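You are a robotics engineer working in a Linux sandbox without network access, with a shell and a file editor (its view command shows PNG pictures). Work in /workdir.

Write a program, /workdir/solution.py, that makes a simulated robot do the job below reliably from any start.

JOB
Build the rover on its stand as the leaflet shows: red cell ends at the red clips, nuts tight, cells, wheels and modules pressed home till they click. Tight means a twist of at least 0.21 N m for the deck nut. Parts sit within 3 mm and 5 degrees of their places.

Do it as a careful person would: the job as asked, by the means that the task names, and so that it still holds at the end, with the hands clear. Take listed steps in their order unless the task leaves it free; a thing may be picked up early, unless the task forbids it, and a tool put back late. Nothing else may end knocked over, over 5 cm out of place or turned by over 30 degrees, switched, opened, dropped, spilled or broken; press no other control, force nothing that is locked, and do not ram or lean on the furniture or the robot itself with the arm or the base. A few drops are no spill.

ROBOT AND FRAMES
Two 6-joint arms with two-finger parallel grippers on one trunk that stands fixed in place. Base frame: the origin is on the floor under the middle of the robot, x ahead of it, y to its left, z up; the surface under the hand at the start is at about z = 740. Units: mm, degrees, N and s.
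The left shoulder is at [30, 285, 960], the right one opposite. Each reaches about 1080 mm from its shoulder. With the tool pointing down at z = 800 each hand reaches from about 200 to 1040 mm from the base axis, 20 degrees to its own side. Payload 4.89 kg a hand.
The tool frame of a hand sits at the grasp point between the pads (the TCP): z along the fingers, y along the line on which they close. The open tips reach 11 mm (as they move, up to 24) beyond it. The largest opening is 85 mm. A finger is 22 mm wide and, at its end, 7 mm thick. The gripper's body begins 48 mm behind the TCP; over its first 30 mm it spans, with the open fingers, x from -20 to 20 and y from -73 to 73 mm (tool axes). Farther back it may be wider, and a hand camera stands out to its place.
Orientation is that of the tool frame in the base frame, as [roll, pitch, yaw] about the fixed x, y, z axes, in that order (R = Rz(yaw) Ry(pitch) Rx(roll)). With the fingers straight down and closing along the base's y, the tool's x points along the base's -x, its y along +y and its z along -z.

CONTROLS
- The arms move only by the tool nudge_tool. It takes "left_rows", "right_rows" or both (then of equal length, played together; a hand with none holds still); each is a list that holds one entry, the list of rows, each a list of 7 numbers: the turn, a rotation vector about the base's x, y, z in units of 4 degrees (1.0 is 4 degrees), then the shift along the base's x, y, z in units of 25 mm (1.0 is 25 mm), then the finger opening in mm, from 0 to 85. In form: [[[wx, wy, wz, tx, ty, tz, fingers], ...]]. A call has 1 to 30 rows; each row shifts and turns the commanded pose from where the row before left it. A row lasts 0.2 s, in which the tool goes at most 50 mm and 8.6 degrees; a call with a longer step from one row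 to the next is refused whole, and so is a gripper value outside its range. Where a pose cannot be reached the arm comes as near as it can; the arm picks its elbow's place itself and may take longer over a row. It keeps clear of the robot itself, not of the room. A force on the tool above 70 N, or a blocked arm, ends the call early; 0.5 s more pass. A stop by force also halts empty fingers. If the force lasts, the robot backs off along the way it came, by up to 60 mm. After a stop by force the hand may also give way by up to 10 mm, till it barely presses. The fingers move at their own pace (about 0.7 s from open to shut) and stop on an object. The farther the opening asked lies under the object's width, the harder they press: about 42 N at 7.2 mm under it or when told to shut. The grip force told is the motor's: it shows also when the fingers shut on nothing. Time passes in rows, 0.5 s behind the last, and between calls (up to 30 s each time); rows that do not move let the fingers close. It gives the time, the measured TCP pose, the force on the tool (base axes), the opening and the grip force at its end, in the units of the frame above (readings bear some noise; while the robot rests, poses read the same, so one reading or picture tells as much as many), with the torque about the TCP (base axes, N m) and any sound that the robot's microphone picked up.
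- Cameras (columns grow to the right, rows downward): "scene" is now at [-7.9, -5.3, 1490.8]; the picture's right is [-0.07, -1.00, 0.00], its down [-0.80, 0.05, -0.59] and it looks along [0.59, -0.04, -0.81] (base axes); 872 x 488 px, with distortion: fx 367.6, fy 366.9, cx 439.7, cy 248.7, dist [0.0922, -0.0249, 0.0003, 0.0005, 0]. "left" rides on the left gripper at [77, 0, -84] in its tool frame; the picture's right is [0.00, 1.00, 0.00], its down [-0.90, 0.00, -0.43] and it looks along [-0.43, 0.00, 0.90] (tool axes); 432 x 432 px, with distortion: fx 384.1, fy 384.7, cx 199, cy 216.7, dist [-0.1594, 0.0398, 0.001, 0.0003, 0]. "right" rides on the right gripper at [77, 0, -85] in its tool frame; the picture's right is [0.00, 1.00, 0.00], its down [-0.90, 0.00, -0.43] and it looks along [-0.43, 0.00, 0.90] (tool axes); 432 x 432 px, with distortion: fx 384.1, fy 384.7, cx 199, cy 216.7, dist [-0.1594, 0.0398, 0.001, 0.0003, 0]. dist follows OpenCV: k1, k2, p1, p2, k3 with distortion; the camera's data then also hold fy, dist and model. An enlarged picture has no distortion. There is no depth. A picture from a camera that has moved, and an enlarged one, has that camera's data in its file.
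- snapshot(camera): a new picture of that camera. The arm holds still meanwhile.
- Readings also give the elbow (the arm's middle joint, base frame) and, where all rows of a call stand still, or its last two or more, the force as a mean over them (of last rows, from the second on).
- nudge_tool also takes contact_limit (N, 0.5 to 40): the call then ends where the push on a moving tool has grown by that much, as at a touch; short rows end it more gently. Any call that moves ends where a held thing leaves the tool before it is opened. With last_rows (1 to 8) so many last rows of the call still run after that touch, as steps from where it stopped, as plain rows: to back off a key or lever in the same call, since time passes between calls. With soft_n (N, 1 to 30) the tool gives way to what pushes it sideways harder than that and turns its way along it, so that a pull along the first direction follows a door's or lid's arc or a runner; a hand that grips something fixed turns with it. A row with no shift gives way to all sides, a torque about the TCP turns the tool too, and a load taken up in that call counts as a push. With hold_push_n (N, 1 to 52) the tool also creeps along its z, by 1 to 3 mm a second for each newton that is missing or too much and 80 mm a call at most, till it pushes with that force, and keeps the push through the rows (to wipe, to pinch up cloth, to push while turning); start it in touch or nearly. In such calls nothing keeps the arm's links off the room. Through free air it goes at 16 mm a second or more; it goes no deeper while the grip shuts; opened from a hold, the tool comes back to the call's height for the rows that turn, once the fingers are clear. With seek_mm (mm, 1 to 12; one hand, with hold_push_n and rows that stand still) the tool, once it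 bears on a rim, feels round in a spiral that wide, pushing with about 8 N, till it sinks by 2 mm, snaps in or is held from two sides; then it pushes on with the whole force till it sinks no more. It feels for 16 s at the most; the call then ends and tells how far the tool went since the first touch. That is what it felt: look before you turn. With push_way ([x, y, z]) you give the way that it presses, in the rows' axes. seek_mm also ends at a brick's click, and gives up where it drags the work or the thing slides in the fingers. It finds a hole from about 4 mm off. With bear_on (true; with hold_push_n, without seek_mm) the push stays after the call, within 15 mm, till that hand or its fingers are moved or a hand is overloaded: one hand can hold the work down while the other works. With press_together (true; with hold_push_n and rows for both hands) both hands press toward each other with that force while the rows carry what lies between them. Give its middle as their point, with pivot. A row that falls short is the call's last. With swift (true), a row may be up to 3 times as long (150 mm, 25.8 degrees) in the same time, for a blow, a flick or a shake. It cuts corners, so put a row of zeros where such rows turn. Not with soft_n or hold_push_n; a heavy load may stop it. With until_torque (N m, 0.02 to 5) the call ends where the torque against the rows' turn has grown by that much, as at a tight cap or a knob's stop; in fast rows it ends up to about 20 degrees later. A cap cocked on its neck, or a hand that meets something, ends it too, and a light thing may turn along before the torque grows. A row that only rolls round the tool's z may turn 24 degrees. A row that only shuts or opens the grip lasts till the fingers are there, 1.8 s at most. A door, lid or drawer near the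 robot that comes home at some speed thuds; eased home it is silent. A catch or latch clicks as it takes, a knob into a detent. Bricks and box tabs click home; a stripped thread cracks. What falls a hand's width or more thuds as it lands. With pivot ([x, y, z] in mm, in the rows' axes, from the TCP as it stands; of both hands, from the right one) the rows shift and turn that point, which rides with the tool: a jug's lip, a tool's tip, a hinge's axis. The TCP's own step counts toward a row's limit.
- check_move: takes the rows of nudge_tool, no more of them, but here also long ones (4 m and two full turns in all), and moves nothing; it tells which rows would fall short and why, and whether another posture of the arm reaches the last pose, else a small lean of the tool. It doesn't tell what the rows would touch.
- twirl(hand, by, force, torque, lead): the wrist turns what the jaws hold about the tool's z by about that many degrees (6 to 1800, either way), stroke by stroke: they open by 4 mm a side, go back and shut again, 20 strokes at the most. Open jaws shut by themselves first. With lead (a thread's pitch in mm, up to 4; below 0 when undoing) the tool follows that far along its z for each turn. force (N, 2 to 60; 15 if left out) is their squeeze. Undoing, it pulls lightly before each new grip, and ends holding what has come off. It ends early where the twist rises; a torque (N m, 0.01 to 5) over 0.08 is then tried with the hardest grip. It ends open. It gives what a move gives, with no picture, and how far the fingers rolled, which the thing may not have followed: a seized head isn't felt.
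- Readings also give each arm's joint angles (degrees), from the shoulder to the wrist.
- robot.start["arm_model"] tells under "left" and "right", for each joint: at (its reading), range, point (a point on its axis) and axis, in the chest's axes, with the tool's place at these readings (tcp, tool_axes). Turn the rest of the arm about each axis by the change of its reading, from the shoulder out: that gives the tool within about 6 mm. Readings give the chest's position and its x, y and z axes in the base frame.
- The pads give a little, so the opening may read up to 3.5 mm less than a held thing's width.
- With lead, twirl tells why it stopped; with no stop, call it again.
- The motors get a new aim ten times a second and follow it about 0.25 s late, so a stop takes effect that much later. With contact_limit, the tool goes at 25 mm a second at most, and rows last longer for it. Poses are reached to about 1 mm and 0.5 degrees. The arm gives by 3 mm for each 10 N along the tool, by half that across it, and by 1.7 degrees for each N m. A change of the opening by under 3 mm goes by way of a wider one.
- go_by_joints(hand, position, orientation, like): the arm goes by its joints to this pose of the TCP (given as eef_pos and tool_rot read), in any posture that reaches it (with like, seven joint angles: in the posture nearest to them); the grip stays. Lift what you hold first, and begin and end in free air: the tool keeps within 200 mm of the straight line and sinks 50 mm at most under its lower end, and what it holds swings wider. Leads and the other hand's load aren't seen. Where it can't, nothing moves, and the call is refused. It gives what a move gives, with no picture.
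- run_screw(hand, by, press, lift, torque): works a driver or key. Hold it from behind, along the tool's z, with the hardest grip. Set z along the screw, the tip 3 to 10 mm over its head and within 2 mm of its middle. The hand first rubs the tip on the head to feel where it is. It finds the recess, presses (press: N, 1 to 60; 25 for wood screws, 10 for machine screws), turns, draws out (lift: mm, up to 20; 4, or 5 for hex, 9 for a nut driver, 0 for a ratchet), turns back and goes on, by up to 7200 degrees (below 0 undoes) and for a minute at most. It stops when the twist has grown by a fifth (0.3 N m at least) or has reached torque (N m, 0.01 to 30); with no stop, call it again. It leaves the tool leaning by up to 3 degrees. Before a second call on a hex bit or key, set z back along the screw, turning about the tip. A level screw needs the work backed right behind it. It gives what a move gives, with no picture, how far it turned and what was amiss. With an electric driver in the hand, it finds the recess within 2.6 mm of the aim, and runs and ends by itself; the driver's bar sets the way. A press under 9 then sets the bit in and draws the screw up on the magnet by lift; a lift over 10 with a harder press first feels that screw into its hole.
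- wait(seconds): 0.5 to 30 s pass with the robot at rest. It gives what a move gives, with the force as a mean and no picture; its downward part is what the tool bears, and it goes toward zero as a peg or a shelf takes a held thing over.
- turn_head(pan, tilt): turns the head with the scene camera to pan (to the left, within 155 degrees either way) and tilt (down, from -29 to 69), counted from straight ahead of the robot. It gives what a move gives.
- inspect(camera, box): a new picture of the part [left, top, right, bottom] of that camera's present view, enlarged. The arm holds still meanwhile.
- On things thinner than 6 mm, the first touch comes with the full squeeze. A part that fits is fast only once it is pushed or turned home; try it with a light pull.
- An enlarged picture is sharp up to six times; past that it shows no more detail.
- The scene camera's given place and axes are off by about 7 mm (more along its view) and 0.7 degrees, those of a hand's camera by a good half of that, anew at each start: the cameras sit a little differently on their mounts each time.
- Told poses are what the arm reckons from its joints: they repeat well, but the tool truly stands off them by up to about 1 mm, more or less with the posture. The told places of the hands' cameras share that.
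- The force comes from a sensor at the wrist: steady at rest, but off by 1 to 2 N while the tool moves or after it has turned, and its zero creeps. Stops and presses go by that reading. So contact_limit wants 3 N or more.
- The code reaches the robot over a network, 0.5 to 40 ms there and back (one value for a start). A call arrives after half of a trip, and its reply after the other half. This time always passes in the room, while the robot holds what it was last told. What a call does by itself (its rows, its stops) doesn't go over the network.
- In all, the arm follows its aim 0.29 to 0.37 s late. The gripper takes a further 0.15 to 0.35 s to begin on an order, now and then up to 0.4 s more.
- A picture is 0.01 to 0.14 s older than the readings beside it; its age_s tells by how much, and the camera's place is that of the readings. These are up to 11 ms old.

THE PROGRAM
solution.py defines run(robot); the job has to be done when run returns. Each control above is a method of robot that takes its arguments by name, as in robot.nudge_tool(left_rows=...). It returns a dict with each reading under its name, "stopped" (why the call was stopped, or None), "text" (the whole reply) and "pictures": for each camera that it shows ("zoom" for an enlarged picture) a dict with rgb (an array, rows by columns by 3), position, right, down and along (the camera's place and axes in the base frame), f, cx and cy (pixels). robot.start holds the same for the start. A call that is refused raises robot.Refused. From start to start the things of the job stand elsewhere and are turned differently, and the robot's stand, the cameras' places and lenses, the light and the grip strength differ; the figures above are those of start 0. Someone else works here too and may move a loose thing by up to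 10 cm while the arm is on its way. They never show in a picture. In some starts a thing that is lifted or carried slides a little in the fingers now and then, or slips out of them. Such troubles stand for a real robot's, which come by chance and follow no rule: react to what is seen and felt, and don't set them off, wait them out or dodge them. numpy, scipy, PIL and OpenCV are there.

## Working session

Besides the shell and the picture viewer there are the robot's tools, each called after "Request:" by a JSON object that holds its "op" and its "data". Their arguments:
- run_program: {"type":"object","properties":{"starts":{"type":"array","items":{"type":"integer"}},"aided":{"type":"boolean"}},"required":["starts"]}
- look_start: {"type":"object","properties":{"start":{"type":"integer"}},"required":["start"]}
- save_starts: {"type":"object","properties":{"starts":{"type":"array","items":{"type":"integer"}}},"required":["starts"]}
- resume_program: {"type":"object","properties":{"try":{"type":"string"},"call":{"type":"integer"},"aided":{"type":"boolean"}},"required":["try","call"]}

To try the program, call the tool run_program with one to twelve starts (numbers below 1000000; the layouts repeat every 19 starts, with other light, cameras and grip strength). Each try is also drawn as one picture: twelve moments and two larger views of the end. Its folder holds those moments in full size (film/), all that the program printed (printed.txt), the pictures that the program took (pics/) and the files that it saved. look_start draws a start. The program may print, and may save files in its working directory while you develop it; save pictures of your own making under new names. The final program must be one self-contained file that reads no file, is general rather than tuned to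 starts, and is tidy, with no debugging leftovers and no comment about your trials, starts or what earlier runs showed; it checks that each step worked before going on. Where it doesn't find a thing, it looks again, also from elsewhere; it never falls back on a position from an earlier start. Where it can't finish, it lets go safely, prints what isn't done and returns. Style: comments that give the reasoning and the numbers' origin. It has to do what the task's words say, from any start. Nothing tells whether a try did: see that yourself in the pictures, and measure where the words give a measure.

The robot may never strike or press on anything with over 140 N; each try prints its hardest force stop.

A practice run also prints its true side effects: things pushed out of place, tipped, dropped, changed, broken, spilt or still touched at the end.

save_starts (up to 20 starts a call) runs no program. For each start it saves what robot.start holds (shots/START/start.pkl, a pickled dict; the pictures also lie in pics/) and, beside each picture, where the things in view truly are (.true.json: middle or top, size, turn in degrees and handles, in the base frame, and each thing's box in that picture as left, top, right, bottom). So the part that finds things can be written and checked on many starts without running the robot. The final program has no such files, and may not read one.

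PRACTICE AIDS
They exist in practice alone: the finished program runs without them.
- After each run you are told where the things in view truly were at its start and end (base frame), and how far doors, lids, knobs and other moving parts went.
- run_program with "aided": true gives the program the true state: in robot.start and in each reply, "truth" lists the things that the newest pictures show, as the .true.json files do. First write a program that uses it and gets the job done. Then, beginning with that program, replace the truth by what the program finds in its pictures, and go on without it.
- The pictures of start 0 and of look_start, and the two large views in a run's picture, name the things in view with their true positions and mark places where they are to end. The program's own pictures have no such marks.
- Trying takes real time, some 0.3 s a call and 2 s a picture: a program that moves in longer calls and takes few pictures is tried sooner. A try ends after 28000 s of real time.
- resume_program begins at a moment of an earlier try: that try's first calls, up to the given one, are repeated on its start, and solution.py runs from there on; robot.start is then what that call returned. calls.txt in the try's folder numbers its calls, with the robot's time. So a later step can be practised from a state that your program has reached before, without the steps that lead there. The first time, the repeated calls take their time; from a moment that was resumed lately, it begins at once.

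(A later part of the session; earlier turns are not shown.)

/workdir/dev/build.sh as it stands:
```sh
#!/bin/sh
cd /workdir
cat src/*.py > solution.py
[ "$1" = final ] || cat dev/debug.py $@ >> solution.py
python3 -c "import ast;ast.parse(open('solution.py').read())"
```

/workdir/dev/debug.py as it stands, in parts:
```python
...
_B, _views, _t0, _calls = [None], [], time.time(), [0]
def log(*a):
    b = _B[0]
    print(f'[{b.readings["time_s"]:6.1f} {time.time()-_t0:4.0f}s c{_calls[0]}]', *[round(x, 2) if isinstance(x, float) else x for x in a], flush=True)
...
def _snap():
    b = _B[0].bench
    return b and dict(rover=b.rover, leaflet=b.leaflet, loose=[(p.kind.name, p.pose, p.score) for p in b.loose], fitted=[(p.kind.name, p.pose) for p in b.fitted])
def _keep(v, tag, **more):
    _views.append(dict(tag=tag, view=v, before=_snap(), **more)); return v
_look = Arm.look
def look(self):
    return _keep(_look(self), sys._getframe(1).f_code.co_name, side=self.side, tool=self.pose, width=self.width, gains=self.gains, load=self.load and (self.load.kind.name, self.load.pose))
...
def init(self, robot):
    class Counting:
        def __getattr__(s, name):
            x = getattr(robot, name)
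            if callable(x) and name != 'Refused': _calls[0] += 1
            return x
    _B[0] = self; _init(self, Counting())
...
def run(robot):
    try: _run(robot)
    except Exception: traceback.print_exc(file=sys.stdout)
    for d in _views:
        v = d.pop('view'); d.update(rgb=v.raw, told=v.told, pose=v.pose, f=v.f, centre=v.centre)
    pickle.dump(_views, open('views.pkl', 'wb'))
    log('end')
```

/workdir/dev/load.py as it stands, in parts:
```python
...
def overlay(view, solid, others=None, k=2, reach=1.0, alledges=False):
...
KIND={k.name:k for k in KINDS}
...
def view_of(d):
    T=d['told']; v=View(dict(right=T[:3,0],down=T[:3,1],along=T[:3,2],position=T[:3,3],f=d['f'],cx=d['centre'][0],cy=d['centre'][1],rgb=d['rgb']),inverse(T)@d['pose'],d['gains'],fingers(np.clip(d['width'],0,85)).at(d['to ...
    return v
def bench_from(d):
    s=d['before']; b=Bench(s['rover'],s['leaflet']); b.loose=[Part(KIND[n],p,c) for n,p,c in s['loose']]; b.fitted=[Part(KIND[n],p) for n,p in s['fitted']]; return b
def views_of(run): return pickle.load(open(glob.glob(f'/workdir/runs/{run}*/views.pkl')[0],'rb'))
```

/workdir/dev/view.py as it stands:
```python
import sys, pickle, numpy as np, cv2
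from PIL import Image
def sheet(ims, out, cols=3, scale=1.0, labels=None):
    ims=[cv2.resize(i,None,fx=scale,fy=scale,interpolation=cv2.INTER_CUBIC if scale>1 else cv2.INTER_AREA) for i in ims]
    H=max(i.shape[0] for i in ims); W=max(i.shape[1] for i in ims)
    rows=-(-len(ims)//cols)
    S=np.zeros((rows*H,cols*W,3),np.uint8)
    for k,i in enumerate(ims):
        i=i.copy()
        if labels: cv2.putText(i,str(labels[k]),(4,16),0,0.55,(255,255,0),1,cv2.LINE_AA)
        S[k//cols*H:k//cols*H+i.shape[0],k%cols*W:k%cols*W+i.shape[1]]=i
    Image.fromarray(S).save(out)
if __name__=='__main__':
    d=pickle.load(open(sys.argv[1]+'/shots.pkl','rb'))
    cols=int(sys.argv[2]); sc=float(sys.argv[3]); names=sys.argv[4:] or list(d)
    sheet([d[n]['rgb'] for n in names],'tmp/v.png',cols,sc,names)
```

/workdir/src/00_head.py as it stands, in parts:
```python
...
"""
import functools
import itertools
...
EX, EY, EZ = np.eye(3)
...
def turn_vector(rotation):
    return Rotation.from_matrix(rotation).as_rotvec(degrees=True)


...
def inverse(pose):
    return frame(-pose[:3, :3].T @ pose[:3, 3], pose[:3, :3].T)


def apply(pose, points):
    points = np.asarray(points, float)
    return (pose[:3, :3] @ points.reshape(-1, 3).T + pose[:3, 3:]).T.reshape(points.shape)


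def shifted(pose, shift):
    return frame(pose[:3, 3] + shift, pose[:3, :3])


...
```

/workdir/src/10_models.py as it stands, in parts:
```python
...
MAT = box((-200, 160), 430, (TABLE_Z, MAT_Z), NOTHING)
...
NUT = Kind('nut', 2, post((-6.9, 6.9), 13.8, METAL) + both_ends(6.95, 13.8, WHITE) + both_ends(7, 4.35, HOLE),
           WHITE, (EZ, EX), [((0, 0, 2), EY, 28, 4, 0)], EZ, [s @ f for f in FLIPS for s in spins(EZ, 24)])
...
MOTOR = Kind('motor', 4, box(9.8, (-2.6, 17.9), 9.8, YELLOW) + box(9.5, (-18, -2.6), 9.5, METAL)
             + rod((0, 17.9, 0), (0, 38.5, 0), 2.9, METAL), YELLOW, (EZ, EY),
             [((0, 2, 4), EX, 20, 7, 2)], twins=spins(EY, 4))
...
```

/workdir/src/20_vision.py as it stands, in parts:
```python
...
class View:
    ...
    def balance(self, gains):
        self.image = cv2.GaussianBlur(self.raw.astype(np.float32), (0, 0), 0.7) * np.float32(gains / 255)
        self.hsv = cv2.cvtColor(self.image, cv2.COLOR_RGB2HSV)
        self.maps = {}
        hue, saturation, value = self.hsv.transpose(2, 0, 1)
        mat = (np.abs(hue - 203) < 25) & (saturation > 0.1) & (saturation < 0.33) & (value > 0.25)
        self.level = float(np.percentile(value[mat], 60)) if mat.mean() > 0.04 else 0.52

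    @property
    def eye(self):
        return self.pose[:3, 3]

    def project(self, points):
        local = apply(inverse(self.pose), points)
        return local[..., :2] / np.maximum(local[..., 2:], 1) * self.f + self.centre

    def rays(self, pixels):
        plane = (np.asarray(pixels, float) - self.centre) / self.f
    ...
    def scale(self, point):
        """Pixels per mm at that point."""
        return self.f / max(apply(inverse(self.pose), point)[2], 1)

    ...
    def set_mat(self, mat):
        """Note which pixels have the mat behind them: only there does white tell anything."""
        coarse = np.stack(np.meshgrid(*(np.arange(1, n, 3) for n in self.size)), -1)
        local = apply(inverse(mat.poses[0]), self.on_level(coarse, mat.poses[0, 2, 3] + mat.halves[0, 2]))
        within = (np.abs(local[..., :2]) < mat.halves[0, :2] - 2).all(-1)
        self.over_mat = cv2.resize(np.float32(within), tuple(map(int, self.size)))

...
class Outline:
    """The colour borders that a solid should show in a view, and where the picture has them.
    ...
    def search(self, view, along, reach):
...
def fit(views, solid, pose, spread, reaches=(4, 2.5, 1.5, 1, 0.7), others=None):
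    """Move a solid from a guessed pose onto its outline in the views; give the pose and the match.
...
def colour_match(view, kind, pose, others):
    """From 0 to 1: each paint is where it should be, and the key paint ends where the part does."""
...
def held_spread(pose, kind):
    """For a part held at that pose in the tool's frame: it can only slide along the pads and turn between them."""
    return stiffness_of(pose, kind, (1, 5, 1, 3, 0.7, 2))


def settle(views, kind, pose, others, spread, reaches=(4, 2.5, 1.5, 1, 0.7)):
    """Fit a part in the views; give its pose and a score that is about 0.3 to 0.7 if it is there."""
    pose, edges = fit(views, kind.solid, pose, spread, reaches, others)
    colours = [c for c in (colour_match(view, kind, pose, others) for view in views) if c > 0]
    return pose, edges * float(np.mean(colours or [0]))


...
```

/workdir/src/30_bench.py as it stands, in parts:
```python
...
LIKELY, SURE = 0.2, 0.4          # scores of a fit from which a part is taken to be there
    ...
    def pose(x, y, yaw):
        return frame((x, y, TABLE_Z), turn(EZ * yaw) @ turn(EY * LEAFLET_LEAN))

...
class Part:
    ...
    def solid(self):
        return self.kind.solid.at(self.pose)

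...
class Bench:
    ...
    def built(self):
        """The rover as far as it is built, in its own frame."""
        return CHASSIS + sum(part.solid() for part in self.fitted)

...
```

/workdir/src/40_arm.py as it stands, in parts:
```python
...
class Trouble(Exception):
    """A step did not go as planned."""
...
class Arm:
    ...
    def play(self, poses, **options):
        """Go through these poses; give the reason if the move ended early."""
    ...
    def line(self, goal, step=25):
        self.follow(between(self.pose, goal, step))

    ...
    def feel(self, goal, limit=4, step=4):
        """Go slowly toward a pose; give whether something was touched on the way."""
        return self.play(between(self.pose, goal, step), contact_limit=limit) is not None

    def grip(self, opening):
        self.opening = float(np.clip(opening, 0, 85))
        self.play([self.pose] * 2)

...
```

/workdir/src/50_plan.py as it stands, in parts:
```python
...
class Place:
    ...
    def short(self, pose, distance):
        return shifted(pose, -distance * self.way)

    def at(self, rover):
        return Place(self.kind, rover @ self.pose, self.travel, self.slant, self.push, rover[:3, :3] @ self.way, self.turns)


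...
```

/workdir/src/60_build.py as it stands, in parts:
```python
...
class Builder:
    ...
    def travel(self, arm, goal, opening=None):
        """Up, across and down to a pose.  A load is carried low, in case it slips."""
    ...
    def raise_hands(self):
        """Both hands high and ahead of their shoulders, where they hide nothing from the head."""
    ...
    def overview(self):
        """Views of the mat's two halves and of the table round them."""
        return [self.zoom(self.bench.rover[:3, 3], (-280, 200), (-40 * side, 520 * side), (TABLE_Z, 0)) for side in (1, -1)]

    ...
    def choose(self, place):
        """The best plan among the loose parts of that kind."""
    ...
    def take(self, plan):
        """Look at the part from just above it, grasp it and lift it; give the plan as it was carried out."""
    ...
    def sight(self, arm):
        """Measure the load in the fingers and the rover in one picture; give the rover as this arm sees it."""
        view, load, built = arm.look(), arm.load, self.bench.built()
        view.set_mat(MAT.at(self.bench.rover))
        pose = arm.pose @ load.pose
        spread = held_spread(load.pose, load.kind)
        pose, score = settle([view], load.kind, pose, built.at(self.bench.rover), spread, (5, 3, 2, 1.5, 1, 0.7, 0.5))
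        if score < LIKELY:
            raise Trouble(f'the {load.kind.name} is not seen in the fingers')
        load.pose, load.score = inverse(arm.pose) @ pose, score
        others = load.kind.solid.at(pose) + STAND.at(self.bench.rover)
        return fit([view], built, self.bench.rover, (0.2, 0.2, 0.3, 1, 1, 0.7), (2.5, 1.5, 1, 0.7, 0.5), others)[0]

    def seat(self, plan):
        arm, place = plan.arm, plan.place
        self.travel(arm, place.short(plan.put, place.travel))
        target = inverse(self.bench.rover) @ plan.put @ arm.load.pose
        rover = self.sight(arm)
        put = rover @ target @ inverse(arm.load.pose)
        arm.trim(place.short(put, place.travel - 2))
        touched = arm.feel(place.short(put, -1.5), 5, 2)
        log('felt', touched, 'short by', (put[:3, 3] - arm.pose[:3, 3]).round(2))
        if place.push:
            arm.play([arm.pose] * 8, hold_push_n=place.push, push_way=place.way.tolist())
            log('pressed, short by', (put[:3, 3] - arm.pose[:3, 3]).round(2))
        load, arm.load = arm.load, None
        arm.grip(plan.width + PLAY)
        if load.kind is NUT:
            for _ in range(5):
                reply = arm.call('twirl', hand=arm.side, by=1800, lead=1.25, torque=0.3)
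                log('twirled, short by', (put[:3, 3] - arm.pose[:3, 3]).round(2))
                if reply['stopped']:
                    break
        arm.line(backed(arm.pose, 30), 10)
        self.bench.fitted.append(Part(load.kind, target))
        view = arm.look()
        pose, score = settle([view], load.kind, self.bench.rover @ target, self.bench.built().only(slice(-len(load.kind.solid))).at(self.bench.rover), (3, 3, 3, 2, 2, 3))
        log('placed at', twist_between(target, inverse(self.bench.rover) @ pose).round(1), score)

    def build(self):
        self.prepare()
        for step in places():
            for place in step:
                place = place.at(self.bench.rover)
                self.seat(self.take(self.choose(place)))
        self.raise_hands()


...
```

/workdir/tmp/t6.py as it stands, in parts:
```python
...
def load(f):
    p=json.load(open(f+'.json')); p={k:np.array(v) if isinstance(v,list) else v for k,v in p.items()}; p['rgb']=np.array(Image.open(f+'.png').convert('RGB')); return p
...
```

View /workdir/tmp/v.png

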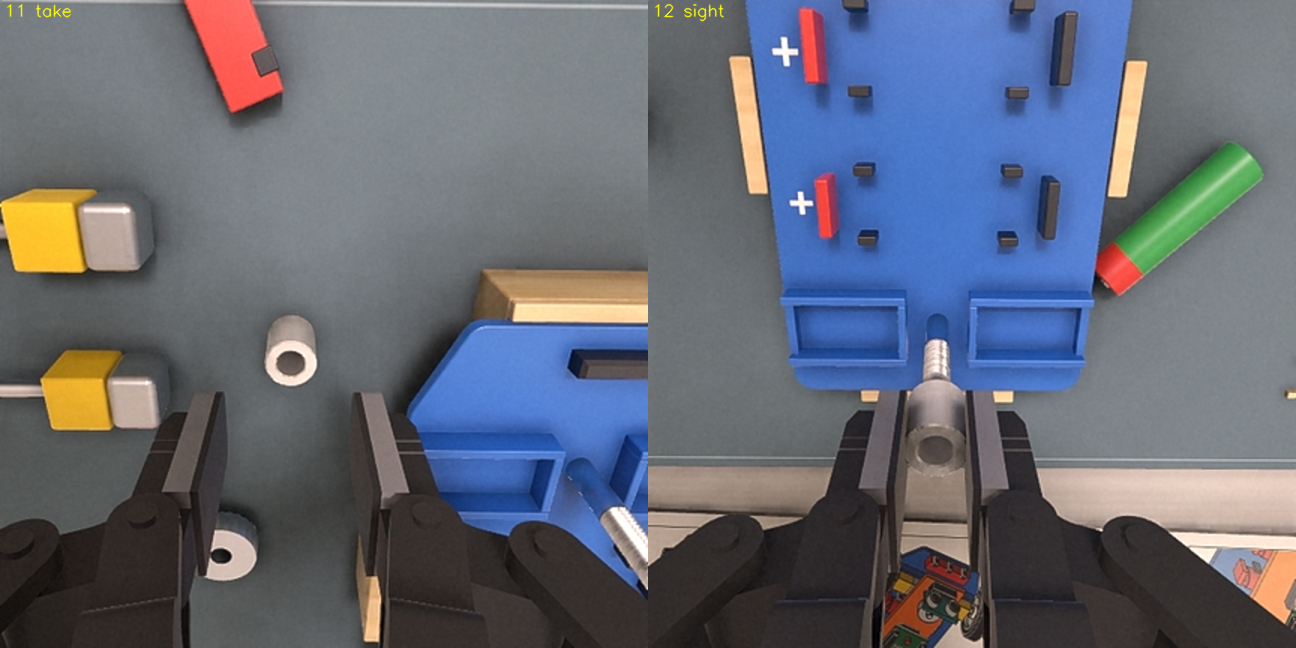

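```bash
cd /workdir && cat > dev/t_sight.py <<'E'
exec(open('/workdir/dev/load.py').read())
D=views_of(sys.argv[1]); ims=[]
for i in map(int,sys.argv[2:]):
    d=D[i]; v=view_of(d); b=bench_from(d); k=KIND[d['load'][0]]; lp=d['load'][1]
    v.set_mat(MAT.at(b.rover)); others=b.built().at(b.rover)
    p0=d['tool']@lp
    p,e=fit([v],k.solid,p0,held_spread(lp,k),(5,3,2,1.5,1,.7,.5),others)
    o=Outline(v,k.solid.at(p),.7,others)
    print(i,k.name,'w',d['width'],'edges',e,len(o.weight),'colour',colour_match(v,k,p,others),'moved',apply(inverse(d['tool']),p[:3,3])-lp[:3,3],turn_vector(d['tool'][:3,:3].T@p[:3,:3]@p0[:3,:3].T@d['tool'][:3,:3]),'level',v.level)
    c=v.project(apply(p,k.middle)).astype(int); print(v.hsv[c[1]-25:c[1]+30:6,c[0]])
    im=overlay(v,k.solid.at(p),others,k=4); r=min(216,int(k.radius*v.scale(p[:3,3]))+40)
    im=np.pad(im,((4*r,4*r),(4*r,4*r),(0,0)))
    ims.append(cv2.resize(im[4*c[1]:4*(c[1]+2*r),4*c[0]:4*(c[0]+2*r)],(600,600)))
    im=np.pad(overlay(v,v.hands,k=4,alledges=True),((4*r,4*r),(4*r,4*r),(0,0)))
    ims.append(cv2.resize(im[4*c[1]:4*(c[1]+2*r),4*c[0]:4*(c[0]+2*r)],(600,600)))
sheet(ims,'/workdir/tmp/v.png',2,1,[str(i) for i in range(len(ims))])
E
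OMP_NUM_THREADS=1 python3 dev/t_sight.py 008 12
```

```text
12 spacer w 15.4 edges 0.3836618809877727 32 colour 0.49810511706425625 moved [-0.83 -0.22 -0.24] [ 0.01 -0.18 -0.  ] level 0.5501920580863953
[[250.15   0.04   0.75]
 [233.31   0.05   0.72]
 [235.4    0.06   0.67]
 [232.73   0.06   0.64]
 [242.02   0.03   0.64]
 [ 40.23   0.02   0.45]
 [230.2    0.05   0.29]
 [238.58   0.04   0.29]
 [324.26   0.02   0.3 ]
 [ 14.54   0.03   0.55]]
```

View /workdir/tmp/v.png

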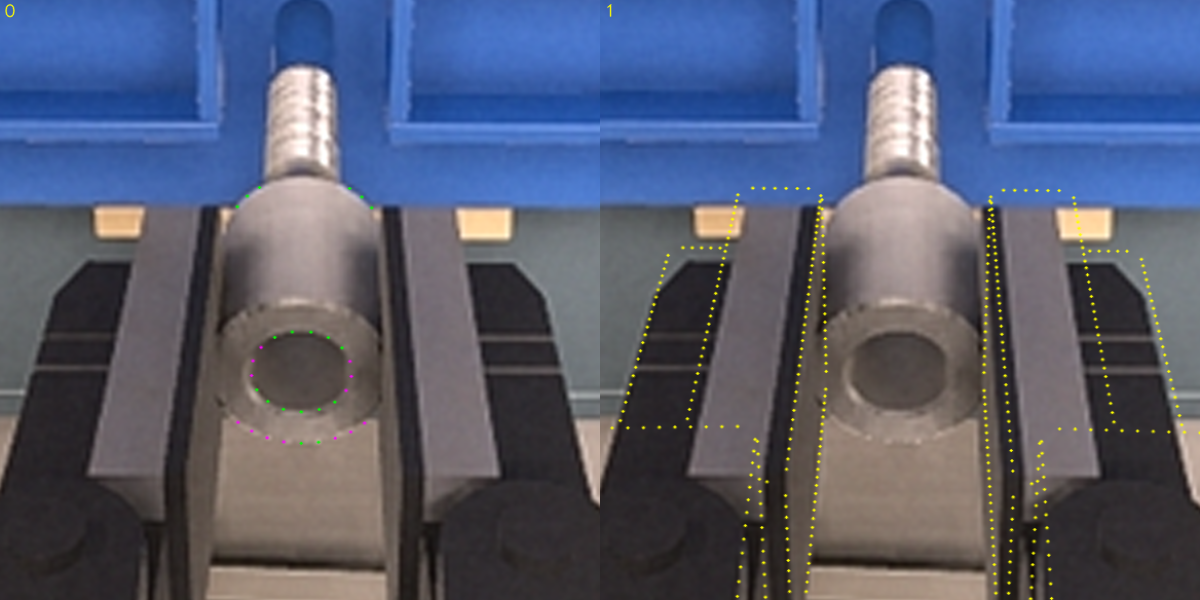

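```bash
cd /workdir && ls -ld --time-style=full-iso runs/007*/printed.txt | awk '{print $7,$9}'; tail -n1 runs/007*/printed.txt | cut -c1-100; cat runs/008_start5/calls.txt | cut -c1-150 | tail -16; ls runs/008_start5
```

```text
21:50:14.189746689 runs/007_start0/printed.txt
21:49:43.324106324 runs/007_start10/printed.txt
21:49:44.269746689 runs/007_start11/printed.txt
21:49:42.973746689 runs/007_start12/printed.txt
21:49:43.998761873 runs/007_start14/printed.txt
21:50:17.225680425 runs/007_start17/printed.txt
21:50:14.785720986 runs/007_start3/printed.txt
21:50:17.294447209 runs/007_start9/printed.txt
==> runs/007_start0/printed.txt <==

==> runs/007_start10/printed.txt <==

==> runs/007_start11/printed.txt <==

==> runs/007_start12/printed.txt <==

==> runs/007_start14/printed.txt <==

==> runs/007_start17/printed.txt <==

==> runs/007_start3/printed.txt <==

==> runs/007_start9/printed.txt <==
24 58.4 s nudge_tool
25 58.4 s inspect
26 62.2 s nudge_tool
27 62.2 s inspect
28 89.8 s nudge_tool
29 94.2 s nudge_tool
30 94.2 s inspect
31 98.3 s nudge_tool
32 99.3 s nudge_tool
33 100.4 s nudge_tool
34 101.5 s nudge_tool
35 104.1 s nudge_tool
36 105.8 s nudge_tool
37 107.4 s nudge_tool
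38 109.6 s nudge_tool
39 109.6 s inspect
calls.txt
film
film.png
pics
printed.txt
solution.py
views.pkl
```

```bash
cd /workdir && python3 - <<'E'
import re
p='src/60_build.py'; s=open(p).read()
s=s.replace("""        pose, score = settle([view], load.kind, pose, built.at(self.bench.rover), spread, (5, 3, 2, 1.5, 1, 0.7, 0.5))
        if score < LIKELY:
            raise Trouble(f'the {load.kind.name} is not seen in the fingers')
""","""        pose, score = settle([view.shaded()], load.kind, pose, built.at(self.bench.rover), spread, (5, 3, 2, 1.5, 1, 0.7, 0.5))
        if score < 0.05:
            raise Trouble(f'the {load.kind.name} is not seen in the fingers')
""")
a=s.index("        touched = arm.feel(place.short(put, -1.5), 5, 2)"); b=s.index("        load, arm.load = arm.load, None")
s=s[:a]+"""        short = lambda: (put[:3, 3] - arm.pose[:3, 3]) @ place.way
        state = lambda: (apply(inverse(rover), (arm.pose @ arm.load.pose)[:3, 3]) - target[:3, 3]).round(2)
        touched = arm.feel(place.short(put, -1.5), 5, 2)
        log('felt', touched, 'off', state(), 'F', arm.force)
        way = place.way.tolist()
        for push in (10, 18, 26, 38) if place.push else ():
            arm.clicked = False
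            arm.play([arm.pose] * 6, hold_push_n=push, push_way=way)
            log('pressed', push, 'off', state())
            if arm.clicked or place.kind is MOTOR:
                break
        if short() > 3 and place.kind is not NUT and not arm.clicked:
            arm.play([arm.pose] * 6, hold_push_n=place.push or 10, push_way=way, seek_mm=3)
            log('sought, off', state())
        arm.look()
"""+s[b:]
s=s.replace("""                log('twirled, short by', (put[:3, 3] - arm.pose[:3, 3]).round(2))
                if reply['stopped']:
                    break
""","""                log('twirled, short by', (put[:3, 3] - arm.pose[:3, 3]).round(2))
                if put[2, 3] - arm.pose[2, 3] > -1:
                    break
""")
s=s.replace("""                self.seat(self.take(self.choose(place)))
""","""                for _ in range(2):
                    try:
                        log('====', place.kind.name)
                        plan = self.choose(place)
                        if not plan:
                            raise Trouble('no plan')
                        self.seat(self.take(plan))
                        break
                    except Trouble as trouble:
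                        log('TROUBLE', trouble)
                        arm = self.arms[0]
                        if arm.load:
                            self.travel(arm, shifted(plan.pick, 15 * EZ))
                            arm.feel(plan.pick)
                            arm.load = None
                        arm.grip(arm.width + 12)
                        arm.line(shifted(arm.pose, 60 * EZ))
                        self.raise_hands()
                        self.bench.loose = []
                        self.bench.search(self.overview())
""")
open(p,'w').write(s)
p='src/20_vision.py'; s=open(p).read()
s=s.replace("""    @property
    def eye(self):""","""    def shaded(self):
        \"\"\"The same view for things between the fingers, which get about half of the light.\"\"\"
        view = copy.copy(self)
        view.level, view.maps = 0.5 * self.level, {}
        return view

    @property
    def eye(self):""")
open(p,'w').write(s)
p='src/00_head.py'; s=open(p).read()
s=s.replace("import functools","import copy\nimport functools"); open(p,'w').write(s)
p='dev/debug.py'; s=open(p).read()
s=s.replace("_views.append(dict(tag=tag, view=v, before=_snap(), **more)); return v","_views.append(dict(tag=tag, view=v, before=_snap(), truth=_truth[0], **more)); return v")
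s=s.replace("def log(*a):","_truth = [None]\ndef log(*a):")
s=s.replace("""            if callable(x) and name != 'Refused': _calls[0] += 1
            return x""","""            if not callable(x) or name == 'Refused': return x
            def f(**k):
                _calls[0] += 1; r = x(**k); _truth[0] = r.get('truth'); return r
            return f""")
s=s.replace("    log('end')","    log('end')\n    print('\\n' * 60)")
open(p,'w').write(s)
E
sed -i 's/fit(\[v\],k.solid/fit([v.shaded()],k.solid/; s/colour_match(v,/colour_match(v.shaded(),/; s/Outline(v,k/Outline(v.shaded(),k/; s/overlay(v,k.solid/overlay(v.shaded(),k.solid/' dev/t_sight.py; OMP_NUM_THREADS=1 python3 dev/t_sight.py 008 12 | head -1; dev/build.sh
```

```text
12 spacer w 15.4 edges 0.47084000063336384 32 colour 0.7100252796232748 moved [-0.89 -0.27 -0.13] [-0.05 -0.25  0.  ] level 0.5501920580863953
```

Request:
{"op": "run_program", "data": {"starts": [5,6,12,4], "aided": true}}

```text
start 5: the program ran to its end; ended at 1273 s after 526 calls; force stops 0; side effects: none; picture: runs/009_start5/film.png
truly, at the start (base frame, mm): gear motor middle [350.0, 63.0, 760.0], turned 90.0 degrees; gear motor middle [350.0, -262.0, 760.0], turned 90.0 degrees; gear motor middle [405.0, 63.0, 760.0], turned 90.0 degrees; gear motor middle [405.0, -262.0, 760.0], turned 90.0 degrees; deck spacer middle [254.0, -146.0, 750.0], turned -159.0 degrees; deck spacer middle [389.0, -191.0, 760.0], turned -119.0 degrees; top deck middle [585.0, -370.0, 765.0], turned 0.0 degrees; rover wheel middle [370.0, 175.0, 758.0], turned -90.0 degrees; rover wheel middle [345.0, -353.0, 758.0], turned -101.0 degrees; rover wheel middle [370.0, 265.0, 758.0], turned -90.0 degrees; rover wheel middle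 [370.0, -465.0, 758.0], turned -90.0 degrees; battery cell middle [607.0, 135.0, 759.0], turned -134.0 degrees; deck nut middle [479.0, -218.0, 757.0], turned -113.0 degrees; battery cell middle [520.0, -11.0, 759.0], turned -44.0 degrees; deck nut middle [428.0, -324.0, 757.0], turned -94.0 degrees; controller board middle [478.0, 111.0, 760.0], turned -113.0 degrees
truly, at the end (base frame, mm): gear motor middle [424.0, -59.0, 798.0], turned -91.0 degrees; gear motor middle [423.0, -156.0, 791.0], turned 114.0 degrees; gear motor middle [556.0, -72.0, 791.0], turned -82.0 degrees; gear motor middle [555.0, -157.0, 791.0], turned -105.0 degrees; top deck middle [490.0, -115.0, 808.0], turned -91.0 degrees; rover wheel middle [375.0, 159.0, 758.0], turned -90.0 degrees; rover wheel middle [554.0, -180.0, 791.0], turned 179.0 degrees; rover wheel middle [375.0, 249.0, 758.0], turned -90.0 degrees; rover wheel middle [423.0, -178.0, 791.0], turned -1.0 degrees; battery cell middle [533.0, -119.0, 790.0], turned -91.0 degrees; deck nut middle [556.0, -115.0, 814.0], turned -103.0 degrees; battery cell middle [512.0, -114.0, 790.0], turned -91.0 degrees; deck nut middle [424.0, -113.0, 815.0], turned 119.0 degrees; controller board middle [486.0, -100.0, 817.0], turned -91.0 degrees; sonar sensor middle [279.0, -88.0, 754.0], turned -132.0 degrees; line sensor middle [293.0, -227.0, 755.0], turned -158.0 degrees
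. 0. 0.]
[1192.7 3147s c481]   v98 measure beacon False 0.53 at [148.7  -4.9 -17.6] moved [0. 0. 0.] tipped 0.13
[1192.7 3147s c481] TROUBLE the beacon is not where it was
[1202.9 3164s c487]   search 3.4s line sensor 0.62[-188 -130  -36]T sonar 0.45[-93  76 -15] beacon 0.53[149  -5 -18] wheel 0.63[-112  258  -24] wheel 0.63[-112  348  -24] MISSING ['cell', 'controller']
[1202.9 3164s c487] ==== sonar
[1202.9 3165s c487]   plan sonar 0.3s cost 7.2 right w13 o29 lean 0/0 yaw -30/-89 mid [-6.  1. 24.] slide [0. 0. 0.]
[1214.3 3179s c490]   v101 measure sonar True 0.53 at [-91.7  76.3 -14.5] moved [ 0.9  0.7 -0. ] tipped 0.1
[1214.3 3179s c490]   plan sonar 0.1s cost 6.9 right w13 o29 lean 0/0 yaw -30/-89 mid [-6.  1. 24.] slide [0. 0. 0.]
[1229.4 3204s c500]   v102 sight w 13.1 score 0.34 load moved [ 0.27 -0.11 -0.45] turned [ 0.   0.6 -0.2] rover [ 0.    0.   -0.    0.07 -0.28  0.02]
[1236.1 3217s c505]     nudge_tool {'contact_limit': 5} F [0.2 0.4 0.9] w 13.1 stopped: stopped in row 5 (right hand): the force on the tool changed by as much as was asked; the commanded pose now lies on the row's line, as far along as the tool got :: <>
[1236.1 3217s c505] felt True off [ 0.32 -0.27  7.29] F [0.2 0.4 0.9]
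[1238.0 3229s c506]     nudge_tool {'hold_push_n': 10} F [-0.6  0.6  8.2] w 13.1 stopped: None :: 
[1238.0 3229s c506] pressed 10 off [1.08 0.25 5.71]
[1239.8 3240s c507]     nudge_tool {'hold_push_n': 18} F [-1.6  2.9 16.3] w 13.1 stopped: None :: 
[1239.8 3240s c507] pressed 18 off [1.08 1.75 3.01]
[1241.7 3251s c508]     nudge_tool {'hold_push_n': 26} F [-2.9  6.4 25.3] w 13.1 stopped: None :: 
[1241.7 3251s c508] pressed 26 off [1.51 2.79 0.5 ]
[1243.5 3262s c509]     nudge_tool {'hold_push_n': 38} F [-1.4  8.8 37.4] w 12.8 stopped: None :: 
[1243.5 3262s c509] pressed 38 off [ 2.75  3.24 -0.57]
[1247.1 3283s c512] TROUBLE the right arm fell short of its aim
[1257.3 3312s c518]   search 4.2s line sensor 0.62[-188 -130  -36]T sonar 0.34[-204   11  -35]T beacon 0.52[149  -4 -18] wheel 0.63[-112  348  -24] wheel 0.63[-112  258  -24] MISSING ['cell', 'controller']
[1257.3 3312s c518] ==== sonar
[1257.3 3312s c518]   plan sonar 0.0s None
[1257.3 3312s c518] TROUBLE no plan
[1267.2 3329s c524]   search 3.7s line sensor 0.54[-192 -127  -26] sonar 0.33[-204   11  -35]T beacon 0.52[149  -4 -18] wheel 0.63[-112  258  -24] wheel 0.63[-112  348  -24] MISSING ['cell', 'controller']
[1273.1 3336s c526] end

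start 6: the program ran to its end; ended at 9 s after 7 calls; force stops 0; side effects: none; picture: runs/009_start6/film.png
truly, at the start (base frame, mm): gear motor middle [450.0, 263.0, 760.0], turned 90.0 degrees; gear motor middle [450.0, -63.0, 760.0], turned 90.0 degrees; gear motor middle [505.0, 263.0, 760.0], turned 90.0 degrees; gear motor middle [505.0, -63.0, 760.0], turned 90.0 degrees; deck spacer middle [443.0, 53.0, 760.0], turned 111.0 degrees; deck spacer middle [398.0, 361.0, 760.0], turned 46.0 degrees; top deck middle [685.0, -170.0, 765.0], turned 0.0 degrees; rover wheel middle [458.0, 347.0, 758.0], turned 88.0 degrees; rover wheel middle [470.0, -175.0, 758.0], turned -90.0 degrees; rover wheel middle [470.0, 465.0, 758.0], turned -90.0 degrees; rover wheel middle [470.0, -265.0, 758.0], turned -90.0 degrees; battery cell middle [689.0, 280.0, 759.0], turned -90.0 degrees; deck nut middle [585.0, -50.0, 757.0], turned -90.0 degrees; battery cell middle [614.0, 193.0, 759.0], turned 159.0 degrees; deck nut middle [568.0, -157.0, 757.0], turned 129.0 degrees; controller board middle [665.0, 380.0, 760.0], turned -90.0 degrees
truly, at the end (base frame, mm): gear motor middle [450.0, 263.0, 760.0], turned 90.0 degrees; gear motor middle [450.0, -63.0, 760.0], turned 90.0 degrees; gear motor middle [505.0, 263.0, 760.0], turned 90.0 degrees; gear motor middle [505.0, -63.0, 760.0], turned 90.0 degrees; deck spacer middle [443.0, 53.0, 760.0], turned 111.0 degrees; deck spacer middle [398.0, 361.0, 760.0], turned 46.0 degrees; top deck middle [685.0, -170.0, 765.0], turned 0.0 degrees; rover wheel middle [458.0, 347.0, 758.0], turned 88.0 degrees; rover wheel middle [470.0, -175.0, 758.0], turned -90.0 degrees; rover wheel middle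 [470.0, 465.0, 758.0], turned -90.0 degrees; rover wheel middle [470.0, -265.0, 758.0], turned -90.0 degrees; battery cell middle [689.0, 280.0, 759.0], turned -90.0 degrees; deck nut middle [585.0, -50.0, 757.0], turned -90.0 degrees; battery cell middle [614.0, 193.0, 759.0], turned 159.0 degrees; deck nut middle [568.0, -157.0, 757.0], turned 129.0 degrees; controller board middle [665.0, 380.0, 760.0], turned -90.0 degrees
[   8.6   24s c7]     nudge_tool {} F [ 0.5  0.1 -0.8] w 85.3 stopped: stopped in row 13 (right hand): the arm was blocked; the commanded pose is now the measured one :: the right forearm leant on something, up to 33 N | stops so far: 1 | <>
Traceback (most recent call last):
  File "solution.py", line 1588, in run
    try: _run(robot)
         ~~~~^^^^^^^
  File "solution.py", line 1513, in run
    Builder(robot).build()
    ~~~~~~~~~~~~~~~~~~~~^^
  File "solution.py", line 1485, in build
    self.prepare()
    ~~~~~~~~~~~~^^
  File "solution.py", line 1384, in prepare
    close = [view for k, arm in enumerate(list(self.arms)) for view in self.calibrate_hand(arm, k == 0)]
                                                                       ~~~~~~~~~~~~~~~~~~~^^^^^^^^^^^^^
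  File "solution.py", line 1352, in calibrate_hand
    self.use(arm)
    ~~~~~~~~^^^^^
  File "solution.py", line 1298, in use
    self.travel(other, aside)
    ~~~~~~~~~~~^^^^^^^^^^^^^^
  File "solution.py", line 1291, in travel
    arm.follow([pose for pose, _ in leg])
    ~~~~~~~~~~^^^^^^^^^^^^^^^^^^^^^^^^^^^
  File "solution.py", line 996, in follow
    raise Trouble(f'the {self.side} arm was stopped: {stopped}')
<run_path>.Trouble: the right arm was stopped: stopped in row 13 (right hand): the arm was blocked; the commanded pose is now the measured one
[   8.6   24s c7] end

start 12: the program ran to its end; ended at 39 s after 18 calls; force stops 0; side effects: none; picture: runs/009_start12/film.png
truly, at the start (base frame, mm): gear motor middle [450.0, 113.0, 760.0], turned 89.0 degrees; gear motor middle [450.0, -212.0, 760.0], turned 91.0 degrees; gear motor middle [505.0, 113.0, 760.0], turned 89.0 degrees; gear motor middle [505.0, -212.0, 760.0], turned 91.0 degrees; deck spacer middle [357.0, 50.0, 750.0], turned 131.0 degrees; deck spacer middle [680.0, 102.0, 760.0], turned -64.0 degrees; top deck middle [685.0, -320.0, 765.0], turned 0.0 degrees; rover wheel middle [501.0, 196.0, 758.0], turned 154.0 degrees; rover wheel middle [451.0, -290.0, 758.0], turned -1.0 degrees; rover wheel middle [470.0, 315.0, 758.0], turned -90.0 degrees; rover wheel middle [470.0, -415.0, 758.0], turned -90.0 degrees; battery cell middle [694.0, 34.0, 759.0], turned -24.0 degrees; deck nut middle [618.0, -148.0, 757.0], turned -81.0 degrees; battery cell middle [634.0, 130.0, 759.0], turned -90.0 degrees; deck nut middle [602.0, -265.0, 757.0], turned 86.0 degrees; controller board middle [709.0, 163.0, 760.0], turned 81.0 degrees
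truly, at the end (base frame, mm): gear motor middle [450.0, 113.0, 760.0], turned 89.0 degrees; gear motor middle [450.0, -212.0, 760.0], turned 91.0 degrees; gear motor middle [505.0, 113.0, 760.0], turned 89.0 degrees; gear motor middle [505.0, -212.0, 760.0], turned 91.0 degrees; deck spacer middle [357.0, 50.0, 750.0], turned 131.0 degrees; deck spacer middle [680.0, 102.0, 760.0], turned -64.0 degrees; top deck middle [685.0, -320.0, 765.0], turned 0.0 degrees; rover wheel middle [501.0, 196.0, 758.0], turned 154.0 degrees; rover wheel middle [451.0, -290.0, 758.0], turned -1.0 degrees; rover wheel middle [470.0, 315.0, 758.0], turned -90.0 degrees; rover wheel middle [470.0, -415.0, 758.0], turned -90.0 degrees; battery cell middle [695.0, 36.0, 759.0], turned -24.0 degrees; deck nut middle [618.0, -148.0, 757.0], turned -81.0 degrees; battery cell middle [634.0, 130.0, 759.0], turned -90.0 degrees; deck nut middle [602.0, -265.0, 757.0], turned 86.0 degrees; controller board middle [709.0, 163.0, 760.0], turned 81.0 degrees
[  13.8   37s c9]   calibrate 1 [586.   -89.92 781.43] r[  0.37   2.05 168.39] mount [1.15 0.34 5.65] r[ 0.29 -8.65  6.15] 0.34
[  19.4   47s c11]   calibrate 2 [583.11 -84.88 781.76] r[ -1.01   0.19 168.4 ] mount [ 3.24 -5.14  2.62] r[-0.45 -8.01  6.61] 0.05
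[  24.7   57s c13]   calibrate 3 [580.97 -82.19 781.93] r[ -0.96   0.55 168.71] mount [ 5.07 -6.33  1.05] r[-0.38 -7.84  6.53] 0.04
[  28.7   66s c15]   calibrate 4 [580.9  -79.68 774.96] r[ -2.    -0.73 170.68] mount [ -9.16 -16.11   4.45] r[-1.14 -4.49  7.8 ] 0.04
[  37.2   83s c17]     nudge_tool {'contact_limit': 4} F [0.2 0.  1.4] w 0.0 stopped: stopped in row 7 (right hand): the force on the tool changed by as much as was asked; the commanded pose now lies on the row's line, as far along as the tool got :: <>
[  38.8   87s c18]   calibrate 4 [584.4  -78.45 793.65] r[ -1.85  -0.15 178.75] mount [-27.16  -4.97 -11.47] r[-0.63 -0.33  0.78] 0.04
Traceback (most recent call last):
  File "solution.py", line 1588, in run
    try: _run(robot)
         ~~~~^^^^^^^
  File "solution.py", line 1513, in run
    Builder(robot).build()
    ~~~~~~~~~~~~~~~~~~~~^^
  File "solution.py", line 1485, in build
    self.prepare()
    ~~~~~~~~~~~~^^
  File "solution.py", line 1384, in prepare
    close = [view for k, arm in enumerate(list(self.arms)) for view in self.calibrate_hand(arm, k == 0)]
                                                                       ~~~~~~~~~~~~~~~~~~~^^^^^^^^^^^^^
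  File "solution.py", line 1373, in calibrate_hand
    raise Trouble(f'the {arm.side} camera does not make out the chassis')
<run_path>.Trouble: the right camera does not make out the chassis
[  38.8   87s c18] end

start 4: the program ran to its end; ended at 38 s after 19 calls; force stops 0; side effects: none; picture: runs/009_start4/film.png
truly, at the start (base frame, mm): gear motor middle [450.0, 113.0, 760.0], turned 90.0 degrees; gear motor middle [450.0, -213.0, 760.0], turned 90.0 degrees; gear motor middle [505.0, 113.0, 760.0], turned 90.0 degrees; gear motor middle [505.0, -213.0, 760.0], turned 90.0 degrees; deck spacer middle [423.0, -59.0, 760.0], turned 140.0 degrees; deck spacer middle [574.0, 109.0, 760.0], turned -90.0 degrees; top deck middle [685.0, -320.0, 765.0], turned 0.0 degrees; rover wheel middle [420.0, 192.0, 758.0], turned -67.0 degrees; rover wheel middle [470.0, -325.0, 758.0], turned -90.0 degrees; rover wheel middle [470.0, 315.0, 758.0], turned -90.0 degrees; rover wheel middle [470.0, -415.0, 758.0], turned -90.0 degrees; battery cell middle [660.0, 39.0, 759.0], turned 102.0 degrees; deck nut middle [555.0, -197.0, 757.0], turned -171.0 degrees; battery cell middle [609.0, 130.0, 759.0], turned 100.0 degrees; deck nut middle [596.0, -289.0, 757.0], turned 31.0 degrees; controller board middle [549.0, 190.0, 760.0], turned 123.0 degrees
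truly, at the end (base frame, mm): gear motor middle [450.0, 113.0, 760.0], turned 90.0 degrees; gear motor middle [450.0, -212.0, 760.0], turned 90.0 degrees; gear motor middle [505.0, 113.0, 760.0], turned 90.0 degrees; gear motor middle [505.0, -212.0, 760.0], turned 90.0 degrees; deck spacer middle [423.0, -59.0, 760.0], turned 140.0 degrees; deck spacer middle [574.0, 109.0, 760.0], turned -90.0 degrees; top deck middle [685.0, -320.0, 765.0], turned 0.0 degrees; rover wheel middle [420.0, 192.0, 758.0], turned -67.0 degrees; rover wheel middle [470.0, -325.0, 758.0], turned -90.0 degrees; rover wheel middle [470.0, 315.0, 758.0], turned -90.0 degrees; rover wheel middle [470.0, -415.0, 758.0], turned -90.0 degrees; battery cell middle [660.0, 39.0, 759.0], turned 102.0 degrees; deck nut middle [555.0, -197.0, 757.0], turned -171.0 degrees; battery cell middle [609.0, 130.0, 759.0], turned 100.0 degrees; deck nut middle [596.0, -289.0, 757.0], turned 31.0 degrees; controller board middle [549.0, 190.0, 760.0], turned 123.0 degrees
[  13.1   36s c9]   calibrate 1 [587.2  -13.79 780.65] r[   0.19    0.78 -168.31] mount [-2.94  0.99 -3.59] r[-0.45  7.92 -6.79] 0.33
[  18.6   47s c11]   calibrate 2 [583.39 -17.6  782.22] r[   4.07    2.86 -168.82] mount [ -8.15 -10.32  -9.16] r[-2.23  8.03 -6.4 ] 0.04
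[  23.8   57s c13]   calibrate 3 [589.36 -22.22 761.62] r[  -1.48   -1.63 -168.71] mount [-5.67 -7.61  7.76] r[ 0.33  6.76 -7.03] 0.04
[  27.5   65s c15]   calibrate 4 [585.79 -25.62 753.97] r[   3.91    2.23 -171.79] mount [ 10.65 -30.91  11.6 ] r[-2.34  3.16 -7.31] 0.05
[  36.3   91s c18]     nudge_tool {'contact_limit': 4} F [-0.5  1.2  4.5] w 0.0 stopped: stopped in row 3 (right hand): the force on the tool changed by as much as was asked; the commanded pose now lies on the row's line, as far along as the tool got :: <>
[  37.6   96s c19]   calibrate 4 [586.16 -27.41 789.45] r[   3.4     2.34 -179.74] mount [ 24.36 -11.19 -22.95] r[-0.86  0.2  -0.29] 0.02
Traceback (most recent call last):
  File "solution.py", line 1588, in run
    try: _run(robot)
         ~~~~^^^^^^^
  File "solution.py", line 1513, in run
    Builder(robot).build()
    ~~~~~~~~~~~~~~~~~~~~^^
  File "solution.py", line 1485, in build
    self.prepare()
    ~~~~~~~~~~~~^^
  File "solution.py", line 1384, in prepare
    close = [view for k, arm in enumerate(list(self.arms)) for view in self.calibrate_hand(arm, k == 0)]
                                                                       ~~~~~~~~~~~~~~~~~~~^^^^^^^^^^^^^
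  File "solution.py", line 1373, in calibrate_hand
    raise Trouble(f'the {arm.side} camera does not make out the chassis')
<run_path>.Trouble: the right camera does not make out the chassis
[  37.6   96s c19] end
```

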